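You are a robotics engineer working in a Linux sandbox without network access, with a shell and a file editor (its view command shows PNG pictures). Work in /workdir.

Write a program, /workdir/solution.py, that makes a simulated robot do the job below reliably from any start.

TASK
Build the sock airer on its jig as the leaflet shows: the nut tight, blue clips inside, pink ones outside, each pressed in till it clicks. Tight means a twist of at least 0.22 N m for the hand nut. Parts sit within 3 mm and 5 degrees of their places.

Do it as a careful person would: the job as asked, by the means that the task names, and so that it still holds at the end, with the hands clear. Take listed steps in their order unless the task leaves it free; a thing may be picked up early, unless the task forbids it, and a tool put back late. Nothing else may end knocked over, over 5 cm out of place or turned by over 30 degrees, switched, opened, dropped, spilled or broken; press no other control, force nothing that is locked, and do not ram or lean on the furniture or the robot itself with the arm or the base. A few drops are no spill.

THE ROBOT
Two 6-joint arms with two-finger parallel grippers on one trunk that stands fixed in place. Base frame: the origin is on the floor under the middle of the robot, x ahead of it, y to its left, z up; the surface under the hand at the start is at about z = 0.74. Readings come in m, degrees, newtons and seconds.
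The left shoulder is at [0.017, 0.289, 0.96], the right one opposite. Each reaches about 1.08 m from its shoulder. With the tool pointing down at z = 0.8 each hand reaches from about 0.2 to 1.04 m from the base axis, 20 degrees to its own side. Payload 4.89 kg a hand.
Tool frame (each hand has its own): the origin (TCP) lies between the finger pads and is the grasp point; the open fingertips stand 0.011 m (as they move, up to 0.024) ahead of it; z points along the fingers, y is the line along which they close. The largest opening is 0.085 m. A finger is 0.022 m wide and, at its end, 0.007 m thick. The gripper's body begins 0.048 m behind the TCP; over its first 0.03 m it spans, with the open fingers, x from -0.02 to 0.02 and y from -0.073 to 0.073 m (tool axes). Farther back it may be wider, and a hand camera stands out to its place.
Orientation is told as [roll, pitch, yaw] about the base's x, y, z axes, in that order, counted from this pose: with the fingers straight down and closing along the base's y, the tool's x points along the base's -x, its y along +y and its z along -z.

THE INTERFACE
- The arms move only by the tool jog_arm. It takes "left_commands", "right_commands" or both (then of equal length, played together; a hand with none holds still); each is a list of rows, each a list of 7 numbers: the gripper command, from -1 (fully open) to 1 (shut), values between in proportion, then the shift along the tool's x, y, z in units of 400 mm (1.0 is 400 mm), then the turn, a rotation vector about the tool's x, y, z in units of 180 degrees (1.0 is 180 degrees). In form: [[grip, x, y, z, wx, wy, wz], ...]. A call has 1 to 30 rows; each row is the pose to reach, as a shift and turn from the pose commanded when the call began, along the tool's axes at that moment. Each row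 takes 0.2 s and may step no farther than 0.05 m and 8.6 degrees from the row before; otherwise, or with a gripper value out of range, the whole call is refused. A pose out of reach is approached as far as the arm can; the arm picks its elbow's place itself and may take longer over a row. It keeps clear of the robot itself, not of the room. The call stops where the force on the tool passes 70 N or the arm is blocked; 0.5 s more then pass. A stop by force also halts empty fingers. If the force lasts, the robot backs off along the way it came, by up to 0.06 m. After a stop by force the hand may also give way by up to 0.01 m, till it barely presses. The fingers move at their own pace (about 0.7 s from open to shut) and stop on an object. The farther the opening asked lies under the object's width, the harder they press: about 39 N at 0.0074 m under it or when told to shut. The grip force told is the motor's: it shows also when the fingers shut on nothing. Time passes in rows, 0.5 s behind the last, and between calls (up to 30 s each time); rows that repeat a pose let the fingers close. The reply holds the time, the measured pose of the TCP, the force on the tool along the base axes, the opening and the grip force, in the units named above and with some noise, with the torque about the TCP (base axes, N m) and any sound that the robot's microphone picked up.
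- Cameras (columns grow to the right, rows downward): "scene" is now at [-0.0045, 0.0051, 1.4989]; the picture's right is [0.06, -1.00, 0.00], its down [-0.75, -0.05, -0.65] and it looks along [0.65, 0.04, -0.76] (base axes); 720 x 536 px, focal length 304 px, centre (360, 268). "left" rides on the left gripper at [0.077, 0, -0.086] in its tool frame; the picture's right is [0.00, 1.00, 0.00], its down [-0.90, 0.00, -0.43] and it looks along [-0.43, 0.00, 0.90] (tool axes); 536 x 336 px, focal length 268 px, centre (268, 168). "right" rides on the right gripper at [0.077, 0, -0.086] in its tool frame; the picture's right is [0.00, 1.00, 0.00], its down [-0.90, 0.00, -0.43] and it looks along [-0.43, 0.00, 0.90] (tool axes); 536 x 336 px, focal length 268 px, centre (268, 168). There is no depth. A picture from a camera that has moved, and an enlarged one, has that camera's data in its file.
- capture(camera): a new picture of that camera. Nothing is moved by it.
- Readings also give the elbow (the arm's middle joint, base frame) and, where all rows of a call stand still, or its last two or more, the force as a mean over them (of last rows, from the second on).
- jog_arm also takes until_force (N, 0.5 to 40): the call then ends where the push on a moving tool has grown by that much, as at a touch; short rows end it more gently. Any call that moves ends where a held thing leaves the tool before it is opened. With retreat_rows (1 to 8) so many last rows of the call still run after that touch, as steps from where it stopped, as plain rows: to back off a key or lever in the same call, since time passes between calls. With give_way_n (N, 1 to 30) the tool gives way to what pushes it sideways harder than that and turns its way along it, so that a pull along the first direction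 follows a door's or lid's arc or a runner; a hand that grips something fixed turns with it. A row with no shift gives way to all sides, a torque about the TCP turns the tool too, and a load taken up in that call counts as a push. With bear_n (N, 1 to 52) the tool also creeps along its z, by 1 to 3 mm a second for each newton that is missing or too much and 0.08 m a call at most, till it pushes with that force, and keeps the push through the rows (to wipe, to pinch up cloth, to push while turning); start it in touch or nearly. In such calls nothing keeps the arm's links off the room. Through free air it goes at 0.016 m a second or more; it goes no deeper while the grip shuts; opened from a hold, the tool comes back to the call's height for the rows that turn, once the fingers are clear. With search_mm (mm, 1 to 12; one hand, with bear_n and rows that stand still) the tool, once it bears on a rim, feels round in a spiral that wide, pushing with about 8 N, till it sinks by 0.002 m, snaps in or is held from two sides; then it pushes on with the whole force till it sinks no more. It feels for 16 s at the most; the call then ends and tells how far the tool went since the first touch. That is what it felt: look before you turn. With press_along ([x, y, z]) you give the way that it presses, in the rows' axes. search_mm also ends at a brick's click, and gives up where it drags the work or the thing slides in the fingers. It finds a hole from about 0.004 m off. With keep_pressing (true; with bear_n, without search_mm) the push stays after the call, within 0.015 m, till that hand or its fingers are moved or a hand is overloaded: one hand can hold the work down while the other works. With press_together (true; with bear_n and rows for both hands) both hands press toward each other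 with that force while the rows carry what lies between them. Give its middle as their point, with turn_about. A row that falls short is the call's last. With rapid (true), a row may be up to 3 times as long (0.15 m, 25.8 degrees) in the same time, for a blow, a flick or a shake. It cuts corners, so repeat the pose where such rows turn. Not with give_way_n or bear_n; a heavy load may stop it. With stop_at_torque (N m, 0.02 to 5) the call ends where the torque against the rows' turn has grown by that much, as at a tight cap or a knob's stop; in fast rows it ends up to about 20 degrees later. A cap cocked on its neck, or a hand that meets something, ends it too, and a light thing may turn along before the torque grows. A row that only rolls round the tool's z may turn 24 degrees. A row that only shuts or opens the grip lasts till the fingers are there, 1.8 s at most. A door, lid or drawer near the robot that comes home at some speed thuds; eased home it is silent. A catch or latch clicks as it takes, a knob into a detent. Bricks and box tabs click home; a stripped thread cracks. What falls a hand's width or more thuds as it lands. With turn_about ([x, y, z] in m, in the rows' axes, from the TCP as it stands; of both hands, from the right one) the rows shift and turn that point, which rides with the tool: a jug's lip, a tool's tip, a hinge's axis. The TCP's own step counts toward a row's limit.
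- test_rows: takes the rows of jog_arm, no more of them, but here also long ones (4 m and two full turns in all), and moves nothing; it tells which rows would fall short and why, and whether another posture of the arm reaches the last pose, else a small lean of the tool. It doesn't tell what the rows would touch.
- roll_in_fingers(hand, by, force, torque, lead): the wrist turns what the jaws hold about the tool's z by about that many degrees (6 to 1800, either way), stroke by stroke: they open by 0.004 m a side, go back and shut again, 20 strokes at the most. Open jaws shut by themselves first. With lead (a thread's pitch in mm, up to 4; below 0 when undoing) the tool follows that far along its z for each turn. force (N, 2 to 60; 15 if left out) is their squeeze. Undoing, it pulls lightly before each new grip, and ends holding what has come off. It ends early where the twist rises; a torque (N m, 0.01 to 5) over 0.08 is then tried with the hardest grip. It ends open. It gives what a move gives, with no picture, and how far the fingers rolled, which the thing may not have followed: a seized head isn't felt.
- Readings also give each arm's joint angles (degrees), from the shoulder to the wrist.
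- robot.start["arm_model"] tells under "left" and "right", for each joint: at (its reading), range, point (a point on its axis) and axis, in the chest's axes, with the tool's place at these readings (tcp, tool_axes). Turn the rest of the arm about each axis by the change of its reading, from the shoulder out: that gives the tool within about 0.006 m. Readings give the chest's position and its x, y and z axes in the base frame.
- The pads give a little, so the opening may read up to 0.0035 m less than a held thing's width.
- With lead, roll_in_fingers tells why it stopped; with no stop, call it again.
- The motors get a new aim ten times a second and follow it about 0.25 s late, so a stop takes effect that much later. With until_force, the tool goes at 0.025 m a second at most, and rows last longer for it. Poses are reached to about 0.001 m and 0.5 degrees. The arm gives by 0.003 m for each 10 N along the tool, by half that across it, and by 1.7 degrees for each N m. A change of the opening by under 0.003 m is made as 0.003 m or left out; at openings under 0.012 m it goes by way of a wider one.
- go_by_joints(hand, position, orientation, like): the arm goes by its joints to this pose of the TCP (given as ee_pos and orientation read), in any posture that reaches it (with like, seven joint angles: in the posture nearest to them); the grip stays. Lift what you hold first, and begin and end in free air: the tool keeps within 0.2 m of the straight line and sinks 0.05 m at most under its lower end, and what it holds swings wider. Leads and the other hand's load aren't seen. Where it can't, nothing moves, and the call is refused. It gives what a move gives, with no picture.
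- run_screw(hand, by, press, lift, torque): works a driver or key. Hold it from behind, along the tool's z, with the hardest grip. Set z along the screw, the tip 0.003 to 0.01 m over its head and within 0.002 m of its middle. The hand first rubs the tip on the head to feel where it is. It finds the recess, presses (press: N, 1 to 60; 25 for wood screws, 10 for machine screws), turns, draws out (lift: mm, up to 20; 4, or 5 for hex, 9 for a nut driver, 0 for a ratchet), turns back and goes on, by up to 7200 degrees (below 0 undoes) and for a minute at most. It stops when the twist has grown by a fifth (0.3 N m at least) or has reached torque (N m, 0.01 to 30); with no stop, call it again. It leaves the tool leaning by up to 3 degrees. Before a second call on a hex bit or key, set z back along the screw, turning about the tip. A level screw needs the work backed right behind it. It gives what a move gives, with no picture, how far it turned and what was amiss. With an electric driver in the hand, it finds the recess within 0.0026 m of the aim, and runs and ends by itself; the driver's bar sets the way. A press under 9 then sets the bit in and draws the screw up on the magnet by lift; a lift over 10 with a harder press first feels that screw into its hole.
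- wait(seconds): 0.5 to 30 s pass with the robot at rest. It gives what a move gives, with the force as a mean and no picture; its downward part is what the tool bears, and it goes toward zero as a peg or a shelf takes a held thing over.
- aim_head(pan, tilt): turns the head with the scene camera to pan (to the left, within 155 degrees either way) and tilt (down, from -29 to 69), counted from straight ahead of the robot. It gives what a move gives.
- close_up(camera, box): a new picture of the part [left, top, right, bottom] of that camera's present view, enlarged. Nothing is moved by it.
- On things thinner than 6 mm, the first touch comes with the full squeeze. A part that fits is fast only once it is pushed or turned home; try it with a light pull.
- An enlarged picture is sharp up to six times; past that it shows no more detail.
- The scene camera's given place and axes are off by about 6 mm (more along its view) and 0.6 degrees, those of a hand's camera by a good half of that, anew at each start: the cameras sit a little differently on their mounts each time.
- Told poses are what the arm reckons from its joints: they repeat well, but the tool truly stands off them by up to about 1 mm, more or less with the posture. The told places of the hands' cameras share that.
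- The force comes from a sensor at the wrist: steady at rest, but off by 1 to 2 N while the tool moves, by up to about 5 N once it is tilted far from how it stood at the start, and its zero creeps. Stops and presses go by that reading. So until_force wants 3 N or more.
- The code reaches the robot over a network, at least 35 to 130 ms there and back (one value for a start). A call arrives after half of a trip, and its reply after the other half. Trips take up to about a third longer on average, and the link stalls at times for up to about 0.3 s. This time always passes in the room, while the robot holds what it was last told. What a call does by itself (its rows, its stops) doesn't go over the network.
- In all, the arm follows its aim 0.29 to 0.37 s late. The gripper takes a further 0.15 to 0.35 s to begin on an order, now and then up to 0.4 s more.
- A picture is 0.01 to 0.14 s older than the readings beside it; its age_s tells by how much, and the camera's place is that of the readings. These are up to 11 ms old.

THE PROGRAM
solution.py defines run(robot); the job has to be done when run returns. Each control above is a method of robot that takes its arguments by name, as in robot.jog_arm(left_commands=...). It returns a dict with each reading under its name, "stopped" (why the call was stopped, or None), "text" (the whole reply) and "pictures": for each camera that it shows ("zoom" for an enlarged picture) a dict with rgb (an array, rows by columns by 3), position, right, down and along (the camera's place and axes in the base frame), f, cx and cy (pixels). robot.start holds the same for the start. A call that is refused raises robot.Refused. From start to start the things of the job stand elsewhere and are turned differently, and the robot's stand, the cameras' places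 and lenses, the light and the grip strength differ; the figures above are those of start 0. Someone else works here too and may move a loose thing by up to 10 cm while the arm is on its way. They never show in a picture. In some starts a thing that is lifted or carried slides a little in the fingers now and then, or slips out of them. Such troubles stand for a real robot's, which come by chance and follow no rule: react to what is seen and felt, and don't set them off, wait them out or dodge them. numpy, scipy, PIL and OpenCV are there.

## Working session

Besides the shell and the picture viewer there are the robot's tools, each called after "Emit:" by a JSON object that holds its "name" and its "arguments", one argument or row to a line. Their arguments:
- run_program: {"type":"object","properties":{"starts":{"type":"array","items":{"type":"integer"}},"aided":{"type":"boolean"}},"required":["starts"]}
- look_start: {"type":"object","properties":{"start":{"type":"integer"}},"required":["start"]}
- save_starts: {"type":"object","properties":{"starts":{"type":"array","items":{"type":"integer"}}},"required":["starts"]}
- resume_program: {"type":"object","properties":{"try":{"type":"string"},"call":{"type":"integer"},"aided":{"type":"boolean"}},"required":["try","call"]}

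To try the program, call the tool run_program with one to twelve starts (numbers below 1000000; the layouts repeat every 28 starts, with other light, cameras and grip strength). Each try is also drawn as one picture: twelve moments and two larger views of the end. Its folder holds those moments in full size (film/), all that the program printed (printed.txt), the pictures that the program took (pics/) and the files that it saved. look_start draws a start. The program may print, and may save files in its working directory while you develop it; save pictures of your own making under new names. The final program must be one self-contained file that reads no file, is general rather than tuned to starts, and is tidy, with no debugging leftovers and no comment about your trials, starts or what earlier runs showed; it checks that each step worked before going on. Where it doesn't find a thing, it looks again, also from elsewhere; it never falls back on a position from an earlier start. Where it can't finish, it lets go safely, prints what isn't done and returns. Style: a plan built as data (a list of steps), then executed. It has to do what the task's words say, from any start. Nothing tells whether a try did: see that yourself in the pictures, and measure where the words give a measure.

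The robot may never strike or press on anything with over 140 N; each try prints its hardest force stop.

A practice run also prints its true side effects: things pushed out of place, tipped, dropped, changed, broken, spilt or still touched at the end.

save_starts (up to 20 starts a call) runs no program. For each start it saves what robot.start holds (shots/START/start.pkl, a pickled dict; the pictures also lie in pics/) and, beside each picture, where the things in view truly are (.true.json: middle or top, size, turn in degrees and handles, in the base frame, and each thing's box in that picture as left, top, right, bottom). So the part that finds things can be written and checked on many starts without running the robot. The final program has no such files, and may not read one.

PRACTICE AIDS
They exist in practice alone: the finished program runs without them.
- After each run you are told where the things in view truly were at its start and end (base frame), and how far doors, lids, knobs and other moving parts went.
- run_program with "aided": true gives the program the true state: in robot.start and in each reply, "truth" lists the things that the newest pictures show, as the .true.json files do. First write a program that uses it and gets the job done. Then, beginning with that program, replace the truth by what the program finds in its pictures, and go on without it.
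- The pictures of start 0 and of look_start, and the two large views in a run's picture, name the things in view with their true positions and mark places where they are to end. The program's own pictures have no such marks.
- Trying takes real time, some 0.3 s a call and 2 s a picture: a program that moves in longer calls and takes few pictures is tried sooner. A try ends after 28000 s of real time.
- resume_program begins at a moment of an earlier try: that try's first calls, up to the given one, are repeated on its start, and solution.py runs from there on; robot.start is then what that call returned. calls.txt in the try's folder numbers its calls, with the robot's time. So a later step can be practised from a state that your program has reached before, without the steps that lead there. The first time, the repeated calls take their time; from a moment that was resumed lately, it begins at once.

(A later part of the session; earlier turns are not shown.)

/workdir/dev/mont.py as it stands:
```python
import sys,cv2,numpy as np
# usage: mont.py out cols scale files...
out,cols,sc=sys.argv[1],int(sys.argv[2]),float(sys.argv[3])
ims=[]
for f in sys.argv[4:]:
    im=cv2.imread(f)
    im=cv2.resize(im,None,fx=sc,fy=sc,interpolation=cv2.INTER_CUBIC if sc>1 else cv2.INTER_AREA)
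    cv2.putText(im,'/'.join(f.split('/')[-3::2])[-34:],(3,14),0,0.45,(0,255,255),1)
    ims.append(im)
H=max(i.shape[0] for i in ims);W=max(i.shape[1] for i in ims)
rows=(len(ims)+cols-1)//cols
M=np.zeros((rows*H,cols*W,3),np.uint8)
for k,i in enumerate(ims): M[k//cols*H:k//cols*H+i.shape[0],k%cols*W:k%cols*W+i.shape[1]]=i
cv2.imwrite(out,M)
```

View /workdir/tmp/a.png

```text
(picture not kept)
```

View /workdir/runs/055_start161/film.png

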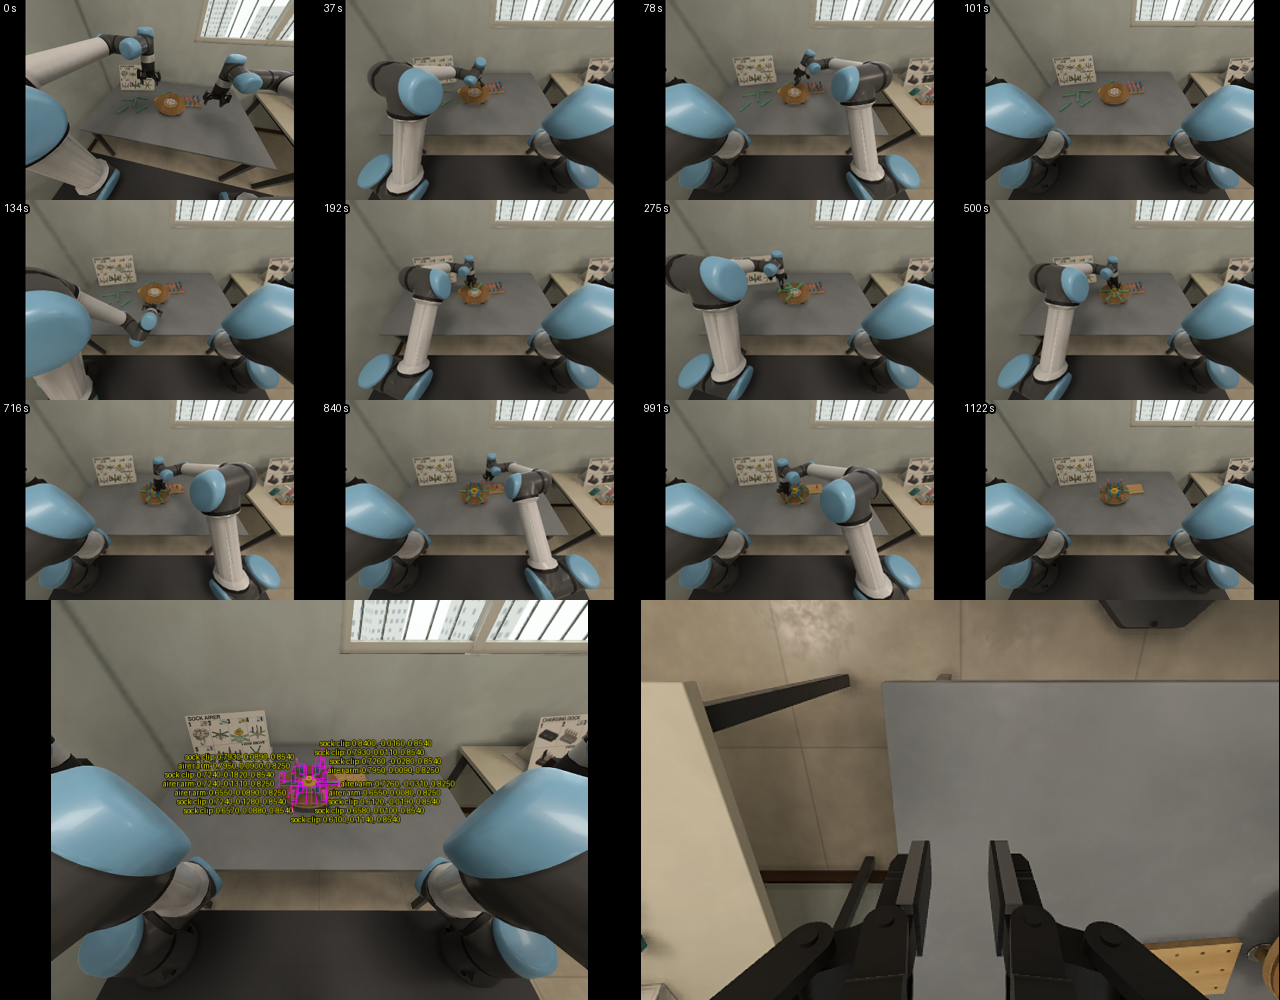

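```bash
cd /workdir && ls runs/055_start161/pics | grep png | tail -24 && wc -l src/*.py
```

```text
331_zoom.png
333_zoom.png
336_zoom.png
338_zoom.png
340_zoom.png
343_zoom.png
349_zoom.png
360_zoom.png
366_zoom.png
376_zoom.png
387_right.png
390_zoom.png
392_zoom.png
394_zoom.png
396_zoom.png
398_zoom.png
403_zoom.png
410_zoom.png
420_zoom.png
426_zoom.png
434_zoom.png
441_zoom.png
450_zoom.png
458_zoom.png
  275 src/10_geometry.py
  258 src/20_vision.py
  223 src/30_hand.py
  248 src/40_bench.py
  238 src/50_parts.py
  534 src/60_handling.py
  195 src/70_steps.py
   54 src/80_plan.py
 2025 total
```

```bash
cd /workdir && P=runs/055_start161/pics && python dev/mont.py tmp/a.png 3 0.8 $P/376_zoom.png $P/387_right.png $P/390_zoom.png $P/392_zoom.png $P/394_zoom.png $P/396_zoom.png $P/398_zoom.png $P/403_zoom.png $P/450_zoom.png
```

```text
(no output)
```

View /workdir/tmp/a.png

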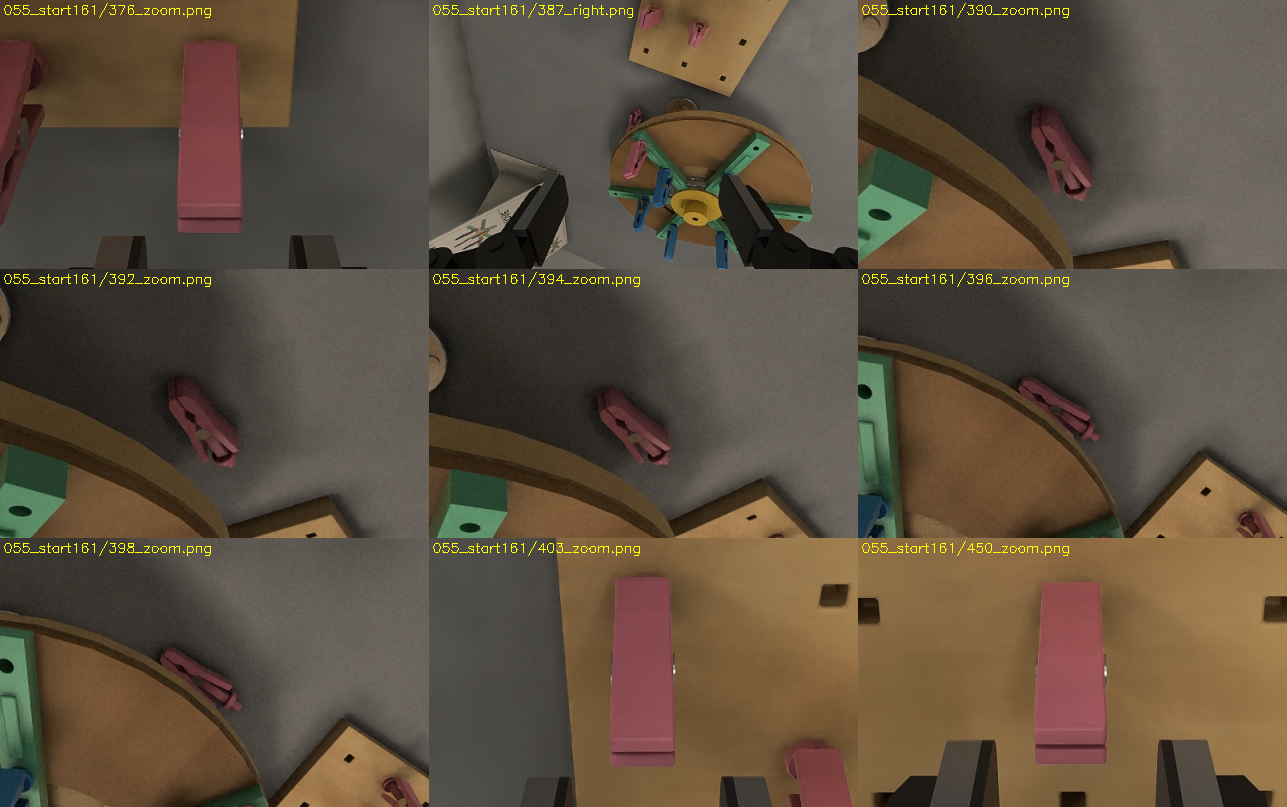

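```bash
cd /workdir && cat src/60_handling.py
```

```text
# ---------------------------------------------------------------- choosing grasps

SLACK = 12 * MM  # how much wider than a part the fingers open
AJAR = 4 * MM    # how far shut fingertips part to let go of what they have dragged
RISE = 34 * MM   # how far over a part or a seat the hand stops to look
STEEPEST = 72    # how far the tool may lean from straight down
DETOUR = 35      # the cost of laying a part down on the way; a degree of lean costs 1
BOARD_SHIFT = 30 * MM  # well under the 5 cm by which a thing may end out of place

# How to take a part, by which way out and, once chosen, where to. It is final if the part is built in from it.
Grasp = namedtuple("Grasp", "cost part hand tool way hold width final goal for_other", defaults=[None, False])


def cost_of(grasp):
    return grasp.cost if grasp else np.inf


def holds_on(shape, T, final):
    """Ways to hold a part that lies at T: their cost, its width and the tool's pose in the part's axes.

    To be built in, a part is held from above, across its y and not by an end.
    """
    sides = [side for side in SIDES_UP[:1 if final else None] if tilt_of(T @ side) < 50]
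    for side, yaw in itertools.product(sides, range(0, 360, min(shape.symmetry, 180 if final else 90))):
        axes = side @ turn("z", yaw)
        length, width, height = shape.handle[np.abs(axes[:3, :3]).argmax(0)]
        floor = shift(z=-shape.handle[2] / 2) @ axes @ shift(z=max(2 * MM - height / 2, height / 2 - 21 * MM))
        grips = [x for x in shape.grips if width < 0.04 and abs(x) < (length / 4 if final else length / 2 + 3 * MM)]
        for (rank, x), lean in itertools.product(enumerate(grips), span(shape.lean if final else STEEPEST, 6)):
            over = 6 * np.cos(np.radians(lean)) + 11 * abs(np.sin(np.radians(lean)))
            G = floor @ shift(x, 0, over * MM) @ turn("y", lean) @ DOWNWARD @ shift(z=6 * MM - FINGERTIP)
            across, wide, deep = apply(inv(G), shape.points).T
            extra = (2 * wide[(np.abs(across) < 11 * MM) & (deep < FINGERTIP)] - width).max(initial=0)
            key_unseen, grazing = shape.key[0] * G[0, 0] < 0, max(0, -lean - 18)
            cost = 3 * rank + 5 * extra / MM + final * (15 * key_unseen + 3 * grazing)
            yield cost, width + extra, G @ shift(z=drawn_back(width + extra) - drawn_back(width))


def high_holds(T):
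    """More ways to hold an upright nut, for where the jig is in the hand's way: high on its knob, from any side."""
    for (cost, width, G), yaw, lift in itertools.product(holds_on(NUT, T, False), (0, 10, 20), (0, 4, 8)):
        yield cost + 3 * lift, width, raised(turn("z", yaw) @ G, lift * MM)


def strain(hand, T):
    """What a tool's pose costs in lean and stretch; it is infinite where the hand cannot work."""
    lean = 180 - tilt_of(T)
    if lean > STEEPEST + 2 or not hand.reaches(T, 0.006) or not hand.reaches(raised(T, RISE), 0.004):
        return np.inf
    return lean / 2 + max(0, lean - 45) + 150 * max(0, 0.06 - hand.spare_reach(T))


def squeeze(bench, hand, T, opening, solids, way=UP):
    """What the narrowness of a way out from a tool's pose costs; it is infinite where the hand does not pass."""
    body = hand.body(T, opening)
    gap = bench.gap(np.vstack([body + (*way * back, 0) for back in np.arange(4 * MM, 0.1, 0.012)]), solids)
    return 10 * max(0, 5 - gap / MM) if gap > 1.5 * MM else np.inf


def run_up(hand, T, way):
    """Where the tool begins its way in to a pose: a slanting way is begun farther out, if the hand reaches there."""
    backs = (0.09, 0.06) if way[2] < 0.99 else ()
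    return moved(T, way * next((back for back in backs if hand.reaches(moved(T, way * back), 0.004)), RISE))


def way_out(bench, hand, T, opening, solids):
    """The way by which the fingers come and go, and its cost: upward along the pads if free, else backward."""
    for extra, way in ((0, unit(UP - T[:3, 1] * T[2, 1])), (15, -T[:3, 2])):
        cost, start = extra + squeeze(bench, hand, T, opening, solids, way), run_up(hand, T, way)
        if cost < np.inf and hand.reaches(start) and squeeze(bench, hand, start, opening, solids) < np.inf:
            return way, cost
    return UP, np.inf


def grasps(bench, part, T, final, held=None):
    """All ways in which a hand could take the part if it lay at T, or if the other held it there in that grasp."""
    solids = bench.solids([part]) + (held.hand.solids(T @ inv(held.hold), held.width) if held else [])
    hands = [bench.other(held.hand)] if held else bench.hands

    def possible(ways_to_hold):
        for (cost, width, G), hand in itertools.product(ways_to_hold, hands):
            cost += strain(hand, T @ G)
            way, narrow = way_out(bench, hand, T @ G, width + SLACK, solids) if cost < np.inf else (UP, cost)
            if narrow < np.inf:
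                cost += narrow + 10 * apart(hand.pose, T)[0] + 50 * bench.missed(T @ G)
                yield Grasp(cost, part, hand, T @ G, way, inv(G), width, final)

    found = list(possible(holds_on(part.shape, T, final)))
    return found if found or final or part.shape is not NUT or tilt_of(T) > 50 else list(possible(high_holds(T)))


def best_grasp(bench, candidates, goal):
    """Of grasps on one part, the best for putting it at the goal, or None."""
    if not candidates:
        return None
    best, part = None, candidates[0].part
    solids, ends = bench.solids([part]), spread(goal, yaws=range(0, 360, part.shape.symmetry))
    for grasp, end in itertools.product(sorted(candidates, key=cost_of), ends):
        if grasp.cost >= cost_of(best):
            break
        hand, T = grasp.hand, end @ inv(grasp.hold)
        cost = grasp.cost + strain(hand, T)
        if cost < cost_of(best):
            cost += 0.01 * abs(hand.roll(grasp.tool) - hand.roll(T))
        if cost < cost_of(best):
            cost += squeeze(bench, hand, T, grasp.width + SLACK, solids)
            best = min(best, grasp._replace(cost=cost, goal=end), key=cost_of)
    return best


def first_grasp(bench, candidates, groups):
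    """The best grasp for the first of these groups of places in which any can be served, or None."""
    bests = (min((best_grasp(bench, candidates, T) for T in group), key=cost_of, default=None) for group in groups)
    return next(filter(None, bests), None)


def on_ground(bench, T, beyond=0.0):
    """Whether a pose is among the places where things were seen to lie, or no farther beyond them than this."""
    return cv2.pointPolygonTest(bench.ground, T[:2, 3], True) > -beyond


def remoteness(place):
    """How far a place is from where both hands work best."""
    return np.hypot(place[0] - 0.5, place[1])


def table_places(bench, part, sides):
    """For each of these sides up, a dozen new poses at which the part can rest on the table, clear of all else."""
    solids = bench.solids([part]) + JIG.solids_at(bench.jig.pose, 0.045)
    spots = sorted(itertools.product(np.arange(0.4, 0.9, 0.04), span(0.6, 0.04)), key=remoteness)
    for side in sides:
        rest = shift(z=bench.table - apply(side, part.shape.edges[:, :3])[:, 2].min()) @ side
        poses = (shift(*spot) @ turn("z", yaw) @ rest for spot in spots for yaw in range(0, 360, 90))
        new = (T for T in poses if on_ground(bench, T) and np.greater(apart(T, part.pose), (0.1, 45)).any())
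        yield from itertools.islice((T for T in new if clearance(balls_at(T, part.shape.balls), solids) > 0.02), 12)


def rest_places(bench, part):
    return [table_places(bench, part, sides) for sides in part.shape.rests]


def ready_places(bench, part):
    """Poses at which the part can wait the right way up: on the table or, for a clip, in the board."""
    if part.shape is not CLIP:
        return table_places(bench, part, SIDES_UP[:1])
    return [T for board in bench.loose(BOARD, "wood") for T in board.pose @ BOARD_SEATS
            if clearance(balls_at(T, CLIP.balls), bench.solids([part, board])) > 0.005]


def offered(bench, grasp):
    """The grasp with a goal at which it holds a clip upright by its legs, in the air before the other hand, or None."""
    hand = grasp.hand
    place = np.array((0.5, -0.15 * np.sign(hand.shoulder[1]), bench.table + 0.27))
    goal = pose(place) @ turn("z", bearing(place - hand.shoulder) - bearing(grasp.hold[2, :3]))
    T = goal @ inv(grasp.hold)
    by_legs = apply(T, (0, 0, FINGERTIP))[2] < place[2] - 0.035
    if by_legs and -0.35 < T[2, 2] < 0.15 and hand.reaches(T, 0.006):
        return grasp._replace(goal=goal, for_other=True)
    return None


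def stops_for(bench, part, firsts):
    """Those of the grasps that bring the part to a stop the right way up, with their goals."""
    upright = firsts
    if part.shape is CLIP:
        upright = [grasp for grasp in firsts if grasp.hold[2, 2] < -0.8 and abs(grasp.hold[1, 1]) >= 0.9 * part.fallen]
    if upright:
        yield from (best_grasp(bench, upright, place) for place in ready_places(bench, part))
    if part.shape is CLIP:
        yield from (offered(bench, grasp) for grasp in firsts)


def choose_grasp(bench, parts, goal):
    """The first grasp on the cheapest way of one of these parts to the goal, or None.

    The way is direct, or has a stop the right way up; a fallen part may need a rest on another side before that.
    """
    best = None
    for part in parts:
        if cost_of(best) > 15:
            best = min(best, best_grasp(bench, grasps(bench, part, part.pose, True), goal), key=cost_of)
    for part in parts:
        firsts = grasps(bench, part, part.pose, False) if cost_of(best) > DETOUR + 25 else []
        for first in sorted(stops_for(bench, part, firsts), key=cost_of):
            if cost_of(first) + DETOUR < cost_of(best):
                second = best_grasp(bench, grasps(bench, part, first.goal, True, first.for_other and first), goal)
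                best = min(best, first._replace(cost=first.cost + DETOUR + cost_of(second)), key=cost_of)
        if part.fallen and not best:
            best = first_grasp(bench, firsts, rest_places(bench, part))
    return best


# ---------------------------------------------------------------- handling

def holds(hand):
    return hand.width > 0.006


def confirm(bench, hand, part):
    """Measures the part under the hand anew; returns whether it lies about as it was thought to."""
    view = hand.snap(part.points).behind(bench.solids([part]))
    T, seen = locate(view, part.shape, part.colour, part.pose)
    distance, angle = apart(T, part.pose)
    if seen < 0.45 or distance > 0.006 or angle > 12:
        bench.forget(part)
        return False
    part.pose = ribbed_face([view], T) if part.shape is ARM else T
    upturned = apart(part.pose, T)[1] > 90
    part.fallen = part.fallen or upturned
    return not upturned


def release(hand, way=UP * RISE):
    """Lets go of the part where it is and draws the fingers clear of it."""
    hand.load.pose = hand.load_pose
    hand.grip(hand.width + SLACK)
    hand.load = None
    hand.move(moved(hand.pose, way), 0.008)


def come_near(bench, hand, T, way):
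    """Brings the tool near to a pose, down this way out; a pose that it cannot get to is noted as missed."""
    bench.misses.append(T)
    bench.go(hand, run_up(hand, T, way))
    if apart(hand.pose, T)[0] > RISE + 0.012:
        hand.move(moved(T, way * RISE), 0.01)
    bench.misses.pop()


def pick(bench, grasp):
    """Takes a part as chosen, unless a last look shows that it has been moved."""
    part, hand, way, bench.grasp = grasp.part, grasp.hand, grasp.way, grasp
    hand.grip(grasp.width + SLACK)
    come_near(bench, hand, grasp.tool, way)
    if not confirm(bench, hand, part):
        return
    tool, other = part.pose @ inv(grasp.hold), bench.other(hand)
    hand.settle(moved(tool, way * RISE), (0, 0, FINGERTIP))
    if hand.feel(-way * RISE, 5, 3 * MM):
        hand.move(moved(hand.pose, way * MM))
    leeway = 3.5 * MM if grasp.final else 6 * MM
    if (hand.pose - tool)[:3, 3] @ way < leeway:
        hand.grip(0)
    if not holds(hand) or hand.width > grasp.width + leeway:
        hand.grip(grasp.width + SLACK)
        hand.move(moved(hand.pose, way * RISE), 0.008)
        bench.forget(part)
        bench.misses.append(tool)
        raise Trouble(f"the fingers did not get the {part}")
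    offset = apply(inv(hand.pose), part.pose[:3, 3]) - grasp.hold[:3, 3]
    hand.load, hand.hold = part, moved(grasp.hold, offset * (1, 0, 1))
    if other.load:
        release(other, -other.pose[:3, 2] * 0.06)
    elif hand.feel(way * 0.016, 15, 5 * MM):
        raise Trouble(f"the {part} did not come up")


def fit_load(hand, view, play, pivot=(0, 0, FINGERTIP - 0.008), pitches=(0,), across=(0,), down=(0,)):
    """The best fit of a held part that may have turned about a point of the tool, and slid by so many mm."""
    if not holds(hand):
        raise Trouble(f"the {hand.load} is no longer in the fingers")
    shape, hinge = hand.load.shape, hand.pose @ pose(pivot)
    colour = None if shape is CLIP else hand.load.colour
    turned = spread(hinge, pitches=pitches) @ inv(hinge) @ hand.load_pose
    steps = [pose((x * unit(hinge[:3, 0] * (1, 1, 0)) - z * UP) * MM) for x in across for z in down]
    guess = view.best_of(shape, colour, np.concatenate([step @ turned for step in steps]), 0.6 * MM)
    return fit([view], shape, colour, guess, play, 1.8 * MM)


def measure_hold(hand, view):
    """Measures how the part lies in the fingers: as it was thought to, a little slid, or far off."""
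    play, enough = play_on(hand.hold[1, :3], 3, 2, 0.4), 0.6 if hand.load.shape is CLIP else 0.7
    T, seen = fit_load(hand, view, play)
    others = [fit_load(hand, view, play, down=np.arange(0, 16, 0.5))]
    if seen < max(enough + 0.1, others[0][1] - 0.12):
        others += [fit_load(hand, view, play + 1, pitches=pitch + span(8, 2), across=span(16, 1), down=span(10, 1))
                   for pitch in span(32, 16)]
    if best_seen(others)[1] > seen + 0.12:
        T, seen = best_seen(others)
    if seen < enough:
        raise Trouble(f"the {hand.load} is not made out in the fingers")
    hand.hold = inv(hand.pose) @ T


def clip_unmoved(hand, view):
    """Whether the clip looks as if it had not slid in the fingers."""
    T, seen = fit_load(hand, view, (0.15, 0.5, 0.3, 0.3, 0.12, 0.1))
    distance, hand.hold = apart(T, hand.load_pose)[0], inv(hand.pose) @ T
    return seen > 0.8 and distance < 1.25 * MM


def gauge_clip(bench, hand, goal):
    """Measures how a clip lies in the fingers while it is held as for the goal.

    Seen nearly end on, a shift down looks like one to the side, so its stud is first touched to the jig's ring.
    """
    ring = apply(bench.jig.pose, np.c_[polygon(0.11, 12)[1::2], np.zeros(6)])
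    overs = [moved(goal, spot + UP * RISE - apply(goal, CLIP.key)) @ inv(hand.hold) for spot in ring]
    bench.go(hand, min(overs, key=lambda T: strain(hand, raised(T, -RISE)) + 100 * apart(T, hand.pose)[0]
                       + squeeze(bench, hand, raised(T, -RISE), hand.width, bench.solids())))
    touched = hand.feel(-UP * (RISE + 0.016), 4, 1 * MM)
    hand.hold = inv(hand.pose) @ raised(hand.load_pose, ring[0, 2] - apply(hand.load_pose, CLIP.key)[2])
    hand.move(raised(hand.pose, RISE), 0.008)
    view, stud = hand.snap(apply(hand.load_pose, CLIP.points), 0.014), apply(hand.hold, CLIP.key)
    play = play_on(hand.hold[1, :3], 3, 2, 0.4) * (1, 1, 0.03, 1, 1, 1)
    T, seen = best_seen(fit_load(hand, view, play, stud, pitch + span(4, 1), span(24, 0.5))
                        for pitch in sorted(span(24, 8), key=abs))
    if not touched or seen < 0.7:
        raise Trouble(f"the {hand.load} is not made out in the fingers")
    hand.hold = inv(hand.pose) @ T


def past_load(bench, hand, view, T, base):
    """The view with the hand's load, at the tool's pose T, and all that stands on the base in its way."""
    beneath = [base, bench.jig, *bench.loose(BOARD, "wood")]
    return view.behind(bench.solids(beneath, 1.5 * MM) + hand.load.shape.solids_at(T @ hand.hold, 1.5 * MM))


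def lookout(bench, hand, base, over, marks):
    """The free pose nearest to the one over a seat from which the camera sees a good share of these marks."""
    axes = unit(over[:3, :2].T * (1, 1, 0))
    steps = sorted(itertools.product(np.arange(-0.08, 0.03, 0.02), span(0.04, 0.02)), key=np.linalg.norm)
    poses = [moved(over, step @ axes) for step in steps]
    poses = [T for T in poses if hand.reaches(T) and bench.room(hand, [T]) > 0.006]
    shown = [past_load(bench, hand, hand.outlook(T), T, base).shows(marks).sum() for T in poses]
    return next((T for T, count in zip(poses, shown) if count >= 0.6 * max(shown)), over)


def line_up(bench, hand, base, seat, height, in_doubt):
    """Looks at the held part and at its seat on the base, and brings it to this height over the seat."""
    part, over = hand.load, raised(base.pose @ seat @ inv(hand.hold), RISE)
    rims = apply(base.pose, base.shape.edges[base.shape.edges[:, 8] > 0.5, :3])
    distances = np.linalg.norm(rims - apply(base.pose @ seat, part.shape.key), axis=1)
    marks = rims[distances < (0.03 if base.shape is ARM else 0.08)]
    outlook = lookout(bench, hand, base, over, marks)
    bench.go(hand, outlook)
    view = hand.snap(np.vstack([marks, apply(hand.load_pose, part.shape.points)]), 0.006)
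    to_gauge = part.shape is CLIP and (in_doubt or not clip_unmoved(hand, view))
    if part.shape is not CLIP:
        measure_hold(hand, view)
    view, guess = past_load(bench, hand, view, hand.pose, base), base.pose
    if base.shape is ARM:
        guess = view.best_of(ARM, base.colour, [bench.swung(guess, angle) for angle in span(4, 0.25)], 0.5 * MM)
    T, seen = fit([view], base.shape, base.colour, guess, KNOWN)
    if seen > 0.5:
        base.pose = T
    if to_gauge:
        gauge_clip(bench, hand, base.pose @ seat)
    seated = base.pose @ seat @ inv(hand.hold)
    if apart(hand.pose, raised(seated, RISE))[0] > 0.012:
        bench.go(hand, raised(seated, RISE))
    hand.settle(raised(seated, height), apply(hand.hold, part.shape.key))


def engage(bench, hand, base, seat, brink, drop):
    """Lowers the held part toward its seat until it is at least drop below the brink.

    Where it stops on the brink, it is aimed anew and tried at more and more places round the aim.
    """
    asides = np.vstack([(0, 0)] + [polygon(0.7 * MM * ring, 6 * ring) for ring in (1, 2, 3)])
    for count in (1, 7, len(asides)):
        line_up(bench, hand, base, seat, brink + 5 * MM, in_doubt=hand.load.fallen or count > 1)
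        seated, highs = base.pose @ seat @ inv(hand.hold), []
        for aside in asides[:count]:
            if highs:
                hand.settle(shift(*aside, max(highs) + 3 * MM) @ seated, apply(hand.hold, hand.load.shape.key))
            if not hand.feel(-UP * (brink + 0.016), 4, 0.8 * MM) or not holds(hand):
                raise Trouble(f"the {hand.load} does not meet its seat")
            highs.append(hand.load_pose[2, 3] - (base.pose @ seat)[2, 3])
            if highs[-1] < np.clip(np.median(highs), brink, brink + drop) - drop:
                return
            hand.move(raised(hand.pose, max(brink - highs[-1], 0) + 5 * MM), 0.008)
        hand.move(raised(seated, RISE), 0.008)
    raise Trouble(f"the {hand.load} stops {highs[0] / MM:.0f} mm over its seat")


def set_down(bench, hand, goal):
    """Puts the held part on the table, or a clip into the board."""
    part = hand.load
    part.fallen = tilt_of(goal) > 1
    if part.shape is CLIP and not part.fallen:
        engage(bench, hand, Part(SOCKET, "wood", raised(goal, -CLIP_HEIGHT)), shift(z=CLIP_HEIGHT), CLIP_STUD, 5 * MM)
    else:
        bench.go(hand, raised(goal @ inv(hand.hold), RISE))
        measure_hold(hand, hand.snap(apply(hand.load_pose, part.shape.points)))
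        hand.settle(raised(goal @ inv(hand.hold), 0.008))
        hand.feel(-UP * 0.016, 4, 1 * MM)
    release(hand)
    part.pose = goal
    confirm(bench, hand, part)


def put_aside(bench, hand):
    """Frees the hand: neatly if that can be done, else by lowering the part, as it hangs, to the bare table."""
    part = hand.load
    held = [bench.grasp._replace(hand=hand, tool=hand.pose, hold=hand.hold, width=hand.width)]
    neat = first_grasp(bench, held, [ready_places(bench, part), *rest_places(bench, part)])
    if neat:
        with contextlib.suppress(Trouble):
            set_down(bench, hand, neat.goal)
    if hand.load and holds(hand):
        sides = (pose(axes=(T @ hand.hold)[:3, :3]) for T in (hand.pose, DOWNWARD))
        places = ([raised(T, RISE) for T in table_places(bench, part, [side])] for side in sides)
        rough = first_grasp(bench, held, places)
        if rough:
            with contextlib.suppress(NoWay):
                bench.go(hand, rough.goal @ inv(rough.hold))
        hand.feel(-UP * (hand.pose[2, 3] - bench.table), 4)
        release(hand)
        bench.forget(part)


def hand_over(bench, held, goal):
    """Holds a clip up by its legs and takes it by its head with the other hand; returns that hand's grasp."""
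    giver, part = held.hand, held.part
    bench.go(giver, held.goal @ inv(held.hold))
    measure_hold(giver, giver.snap(apply(giver.load_pose, part.shape.points)))
    part.pose = giver.load_pose
    grasp = best_grasp(bench, grasps(bench, part, part.pose, True, held._replace(hold=giver.hold)), goal)
    if grasp:
        pick(bench, grasp)
    if giver.load:
        raise Trouble(f"the {part} did not pass from hand to hand")
    return grasp


def fingertip_on(point, axes):
    """The pose with these axes at which the shut fingers' lowest point is at this point, and that lowest point."""
    lowest = (-np.clip(0.07 * axes[2, 0], -0.01, 0.01), 0, FINGERTIP)
    return pose(point - axes[:3, :3] @ lowest, axes[:3, :3]), lowest


def touches_at(bench, points, solids):
    """The ways to bring the fingertips to one of the points: their cost, the hand, the tool's pose and its way out."""
    for point, hand, heading, lean in itertools.product(points, bench.hands, range(0, 360, 30), span(STEEPEST, 9)):
        T, _ = fingertip_on(point, turn("ZY", (heading, lean)) @ DOWNWARD)
        cost = strain(hand, T) + 300 * np.linalg.norm(point - points.mean(0))
        if cost < np.inf:
            way, narrow = way_out(bench, hand, T, 0, solids)
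            if narrow < np.inf:
                yield cost + narrow + 50 * bench.missed(T), hand, T, way


def drag(bench, touches, step, solids):
    """Drags a thing by this step under the fingertips; returns whether one of the touches had room for that."""
    steps = [pose(step * k) for k in np.linspace(0, 1, 12)]
    for _, hand, T, way in sorted(touches, key=lambda touch: touch[0])[:40]:
        if all(strain(hand, step @ T) + squeeze(bench, hand, step @ T, 0, solids, way) < np.inf for step in steps):
            bench.misses.append(T)
            hand.grip(0)
            come_near(bench, hand, T, way)
            if hand.feel(-way * RISE, 4, 1 * MM) or hand.feel(-UP * 0.011, 4, 1 * MM):
                hand.play([step @ raised(hand.pose, -3 * MM) for step in steps], until_force=20)
            hand.grip(AJAR)
            hand.play([moved(hand.pose, way * 8 * MM)] * 3)
            hand.move(moved(hand.pose, way * RISE), 0.008)
            return True
    return False


def awkwardness(bench, part, T):
    """How hard a part would be to take if it lay at T; where no hand can, it counts how far in under the jig it is."""
    cost = min(map(cost_of, grasps(bench, part, T, False)), default=np.inf)
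    inward = max(0, 0.2 - np.linalg.norm((apply(T, part.shape.points).mean(0) - bench.jig.pose[:3, 3])[:2]))
    return np.clip(cost, 40, 200 + inward / MM) + 200 * remoteness(T[:3, 3])


def drag_free(bench, part):
    """Drags a lying part to a less awkward place; returns whether there was a way to."""
    solids, balls = bench.solids([part]), balls_at(part.pose, part.shape.balls)
    tops = np.array([ball[:3] + UP * ball[3] for ball in balls if ball[3] > 5 * MM])
    tops = tops[~hidden(tops + UP * 4 * MM, tops[0] + UP, part.shape.solids_at(part.pose))]
    touches, options = list(touches_at(bench, tops, solids)), []
    for length, angle in itertools.product((0.025, 0.045, 0.07, 0.1) if touches else (), range(0, 360, 30)):
        step = turn("z", bearing(balls[-1] - balls[0]) + angle)[:3, 0] * length
        goal = moved(part.pose, step)
        room = clearance(np.vstack([balls_at(pose(step * k), balls) for k in np.linspace(0, 1, 12)[1:]]), solids)
        if (room >= min(2.5 * MM, clearance(balls, solids) - 3 * MM)
                and on_ground(bench, goal, 0.04 if part.shape is ARM else 0.3)):
            options.append((awkwardness(bench, part, goal) + 400 * length + 40 * bench.missed(goal), step, goal))
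    for _, step, goal in sorted(options, key=lambda option: option[0]):
        if drag(bench, touches, step, solids):
            part.pose = goal
            bench.forget(part)
            bench.misses.append(goal)
            return True
    return False


def drag_board(bench, clip):
    """Drags the board a little from the jig, once only, if this clip stands close to it; returns whether it did."""
    away, boards = (clip.pose - bench.jig.pose)[:3, 3] * (1, 1, 0), bench.loose(BOARD, "wood")
    if bench.board_dragged or np.linalg.norm(away) > 0.18 or not boards:
        return False
    riders, step = boards + standing_clips(bench), unit(away) * BOARD_SHIFT
    touches = touches_at(bench, apply(boards[0].pose, BOARD_GAPS), bench.solids(boards))
    if drag(bench, touches, step, bench.solids(riders)):
        bench.board_dragged = True
        for part in riders:
            part.pose = moved(part.pose, step)
    return bench.board_dragged


def fetch(bench, shape, colour, goal):
    """Takes a loose part, a fallen one first, to be put at the goal; returns the hand and the goal's turn."""
    for _ in range(8):
        search(bench, shape, colour, anyhow=True)
        parts = sorted(bench.loose(shape, colour), key=lambda part: apart(part.pose, goal)[0])
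        if not parts:
            raise Trouble(f"a {colour} {shape.name} is not to be found")
        fallen = [part for part in parts if part.fallen]
        on_jig = [part for part in fallen if part.points[:, 2].mean() > bench.jig.pose[2, 3]]
        standing = [part for part in parts if part in standing_clips(bench)]
        grasp = choose_grasp(bench, fallen, goal)
        if not grasp and any(drag_free(bench, part) for part in on_jig):
            continue
        if not grasp:
            grasp = choose_grasp(bench, [part for part in parts if not part.fallen], goal)
            if cost_of(grasp) > 2 * DETOUR and any(drag_board(bench, clip) for clip in standing):
                continue
        if not grasp:
            if any(drag_free(bench, part) for part in parts if part not in standing):
                continue
            break
        pick(bench, grasp)
        if grasp.hand.load and grasp.for_other:
            grasp = hand_over(bench, grasp, goal)
        if grasp.hand.load and grasp.final:
            return grasp.hand, inv(goal) @ grasp.goal
        if grasp.hand.load:
            set_down(bench, grasp.hand, grasp.goal)
    raise Trouble(f"no hand can take the {colour} {shape.name} to its place")
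```

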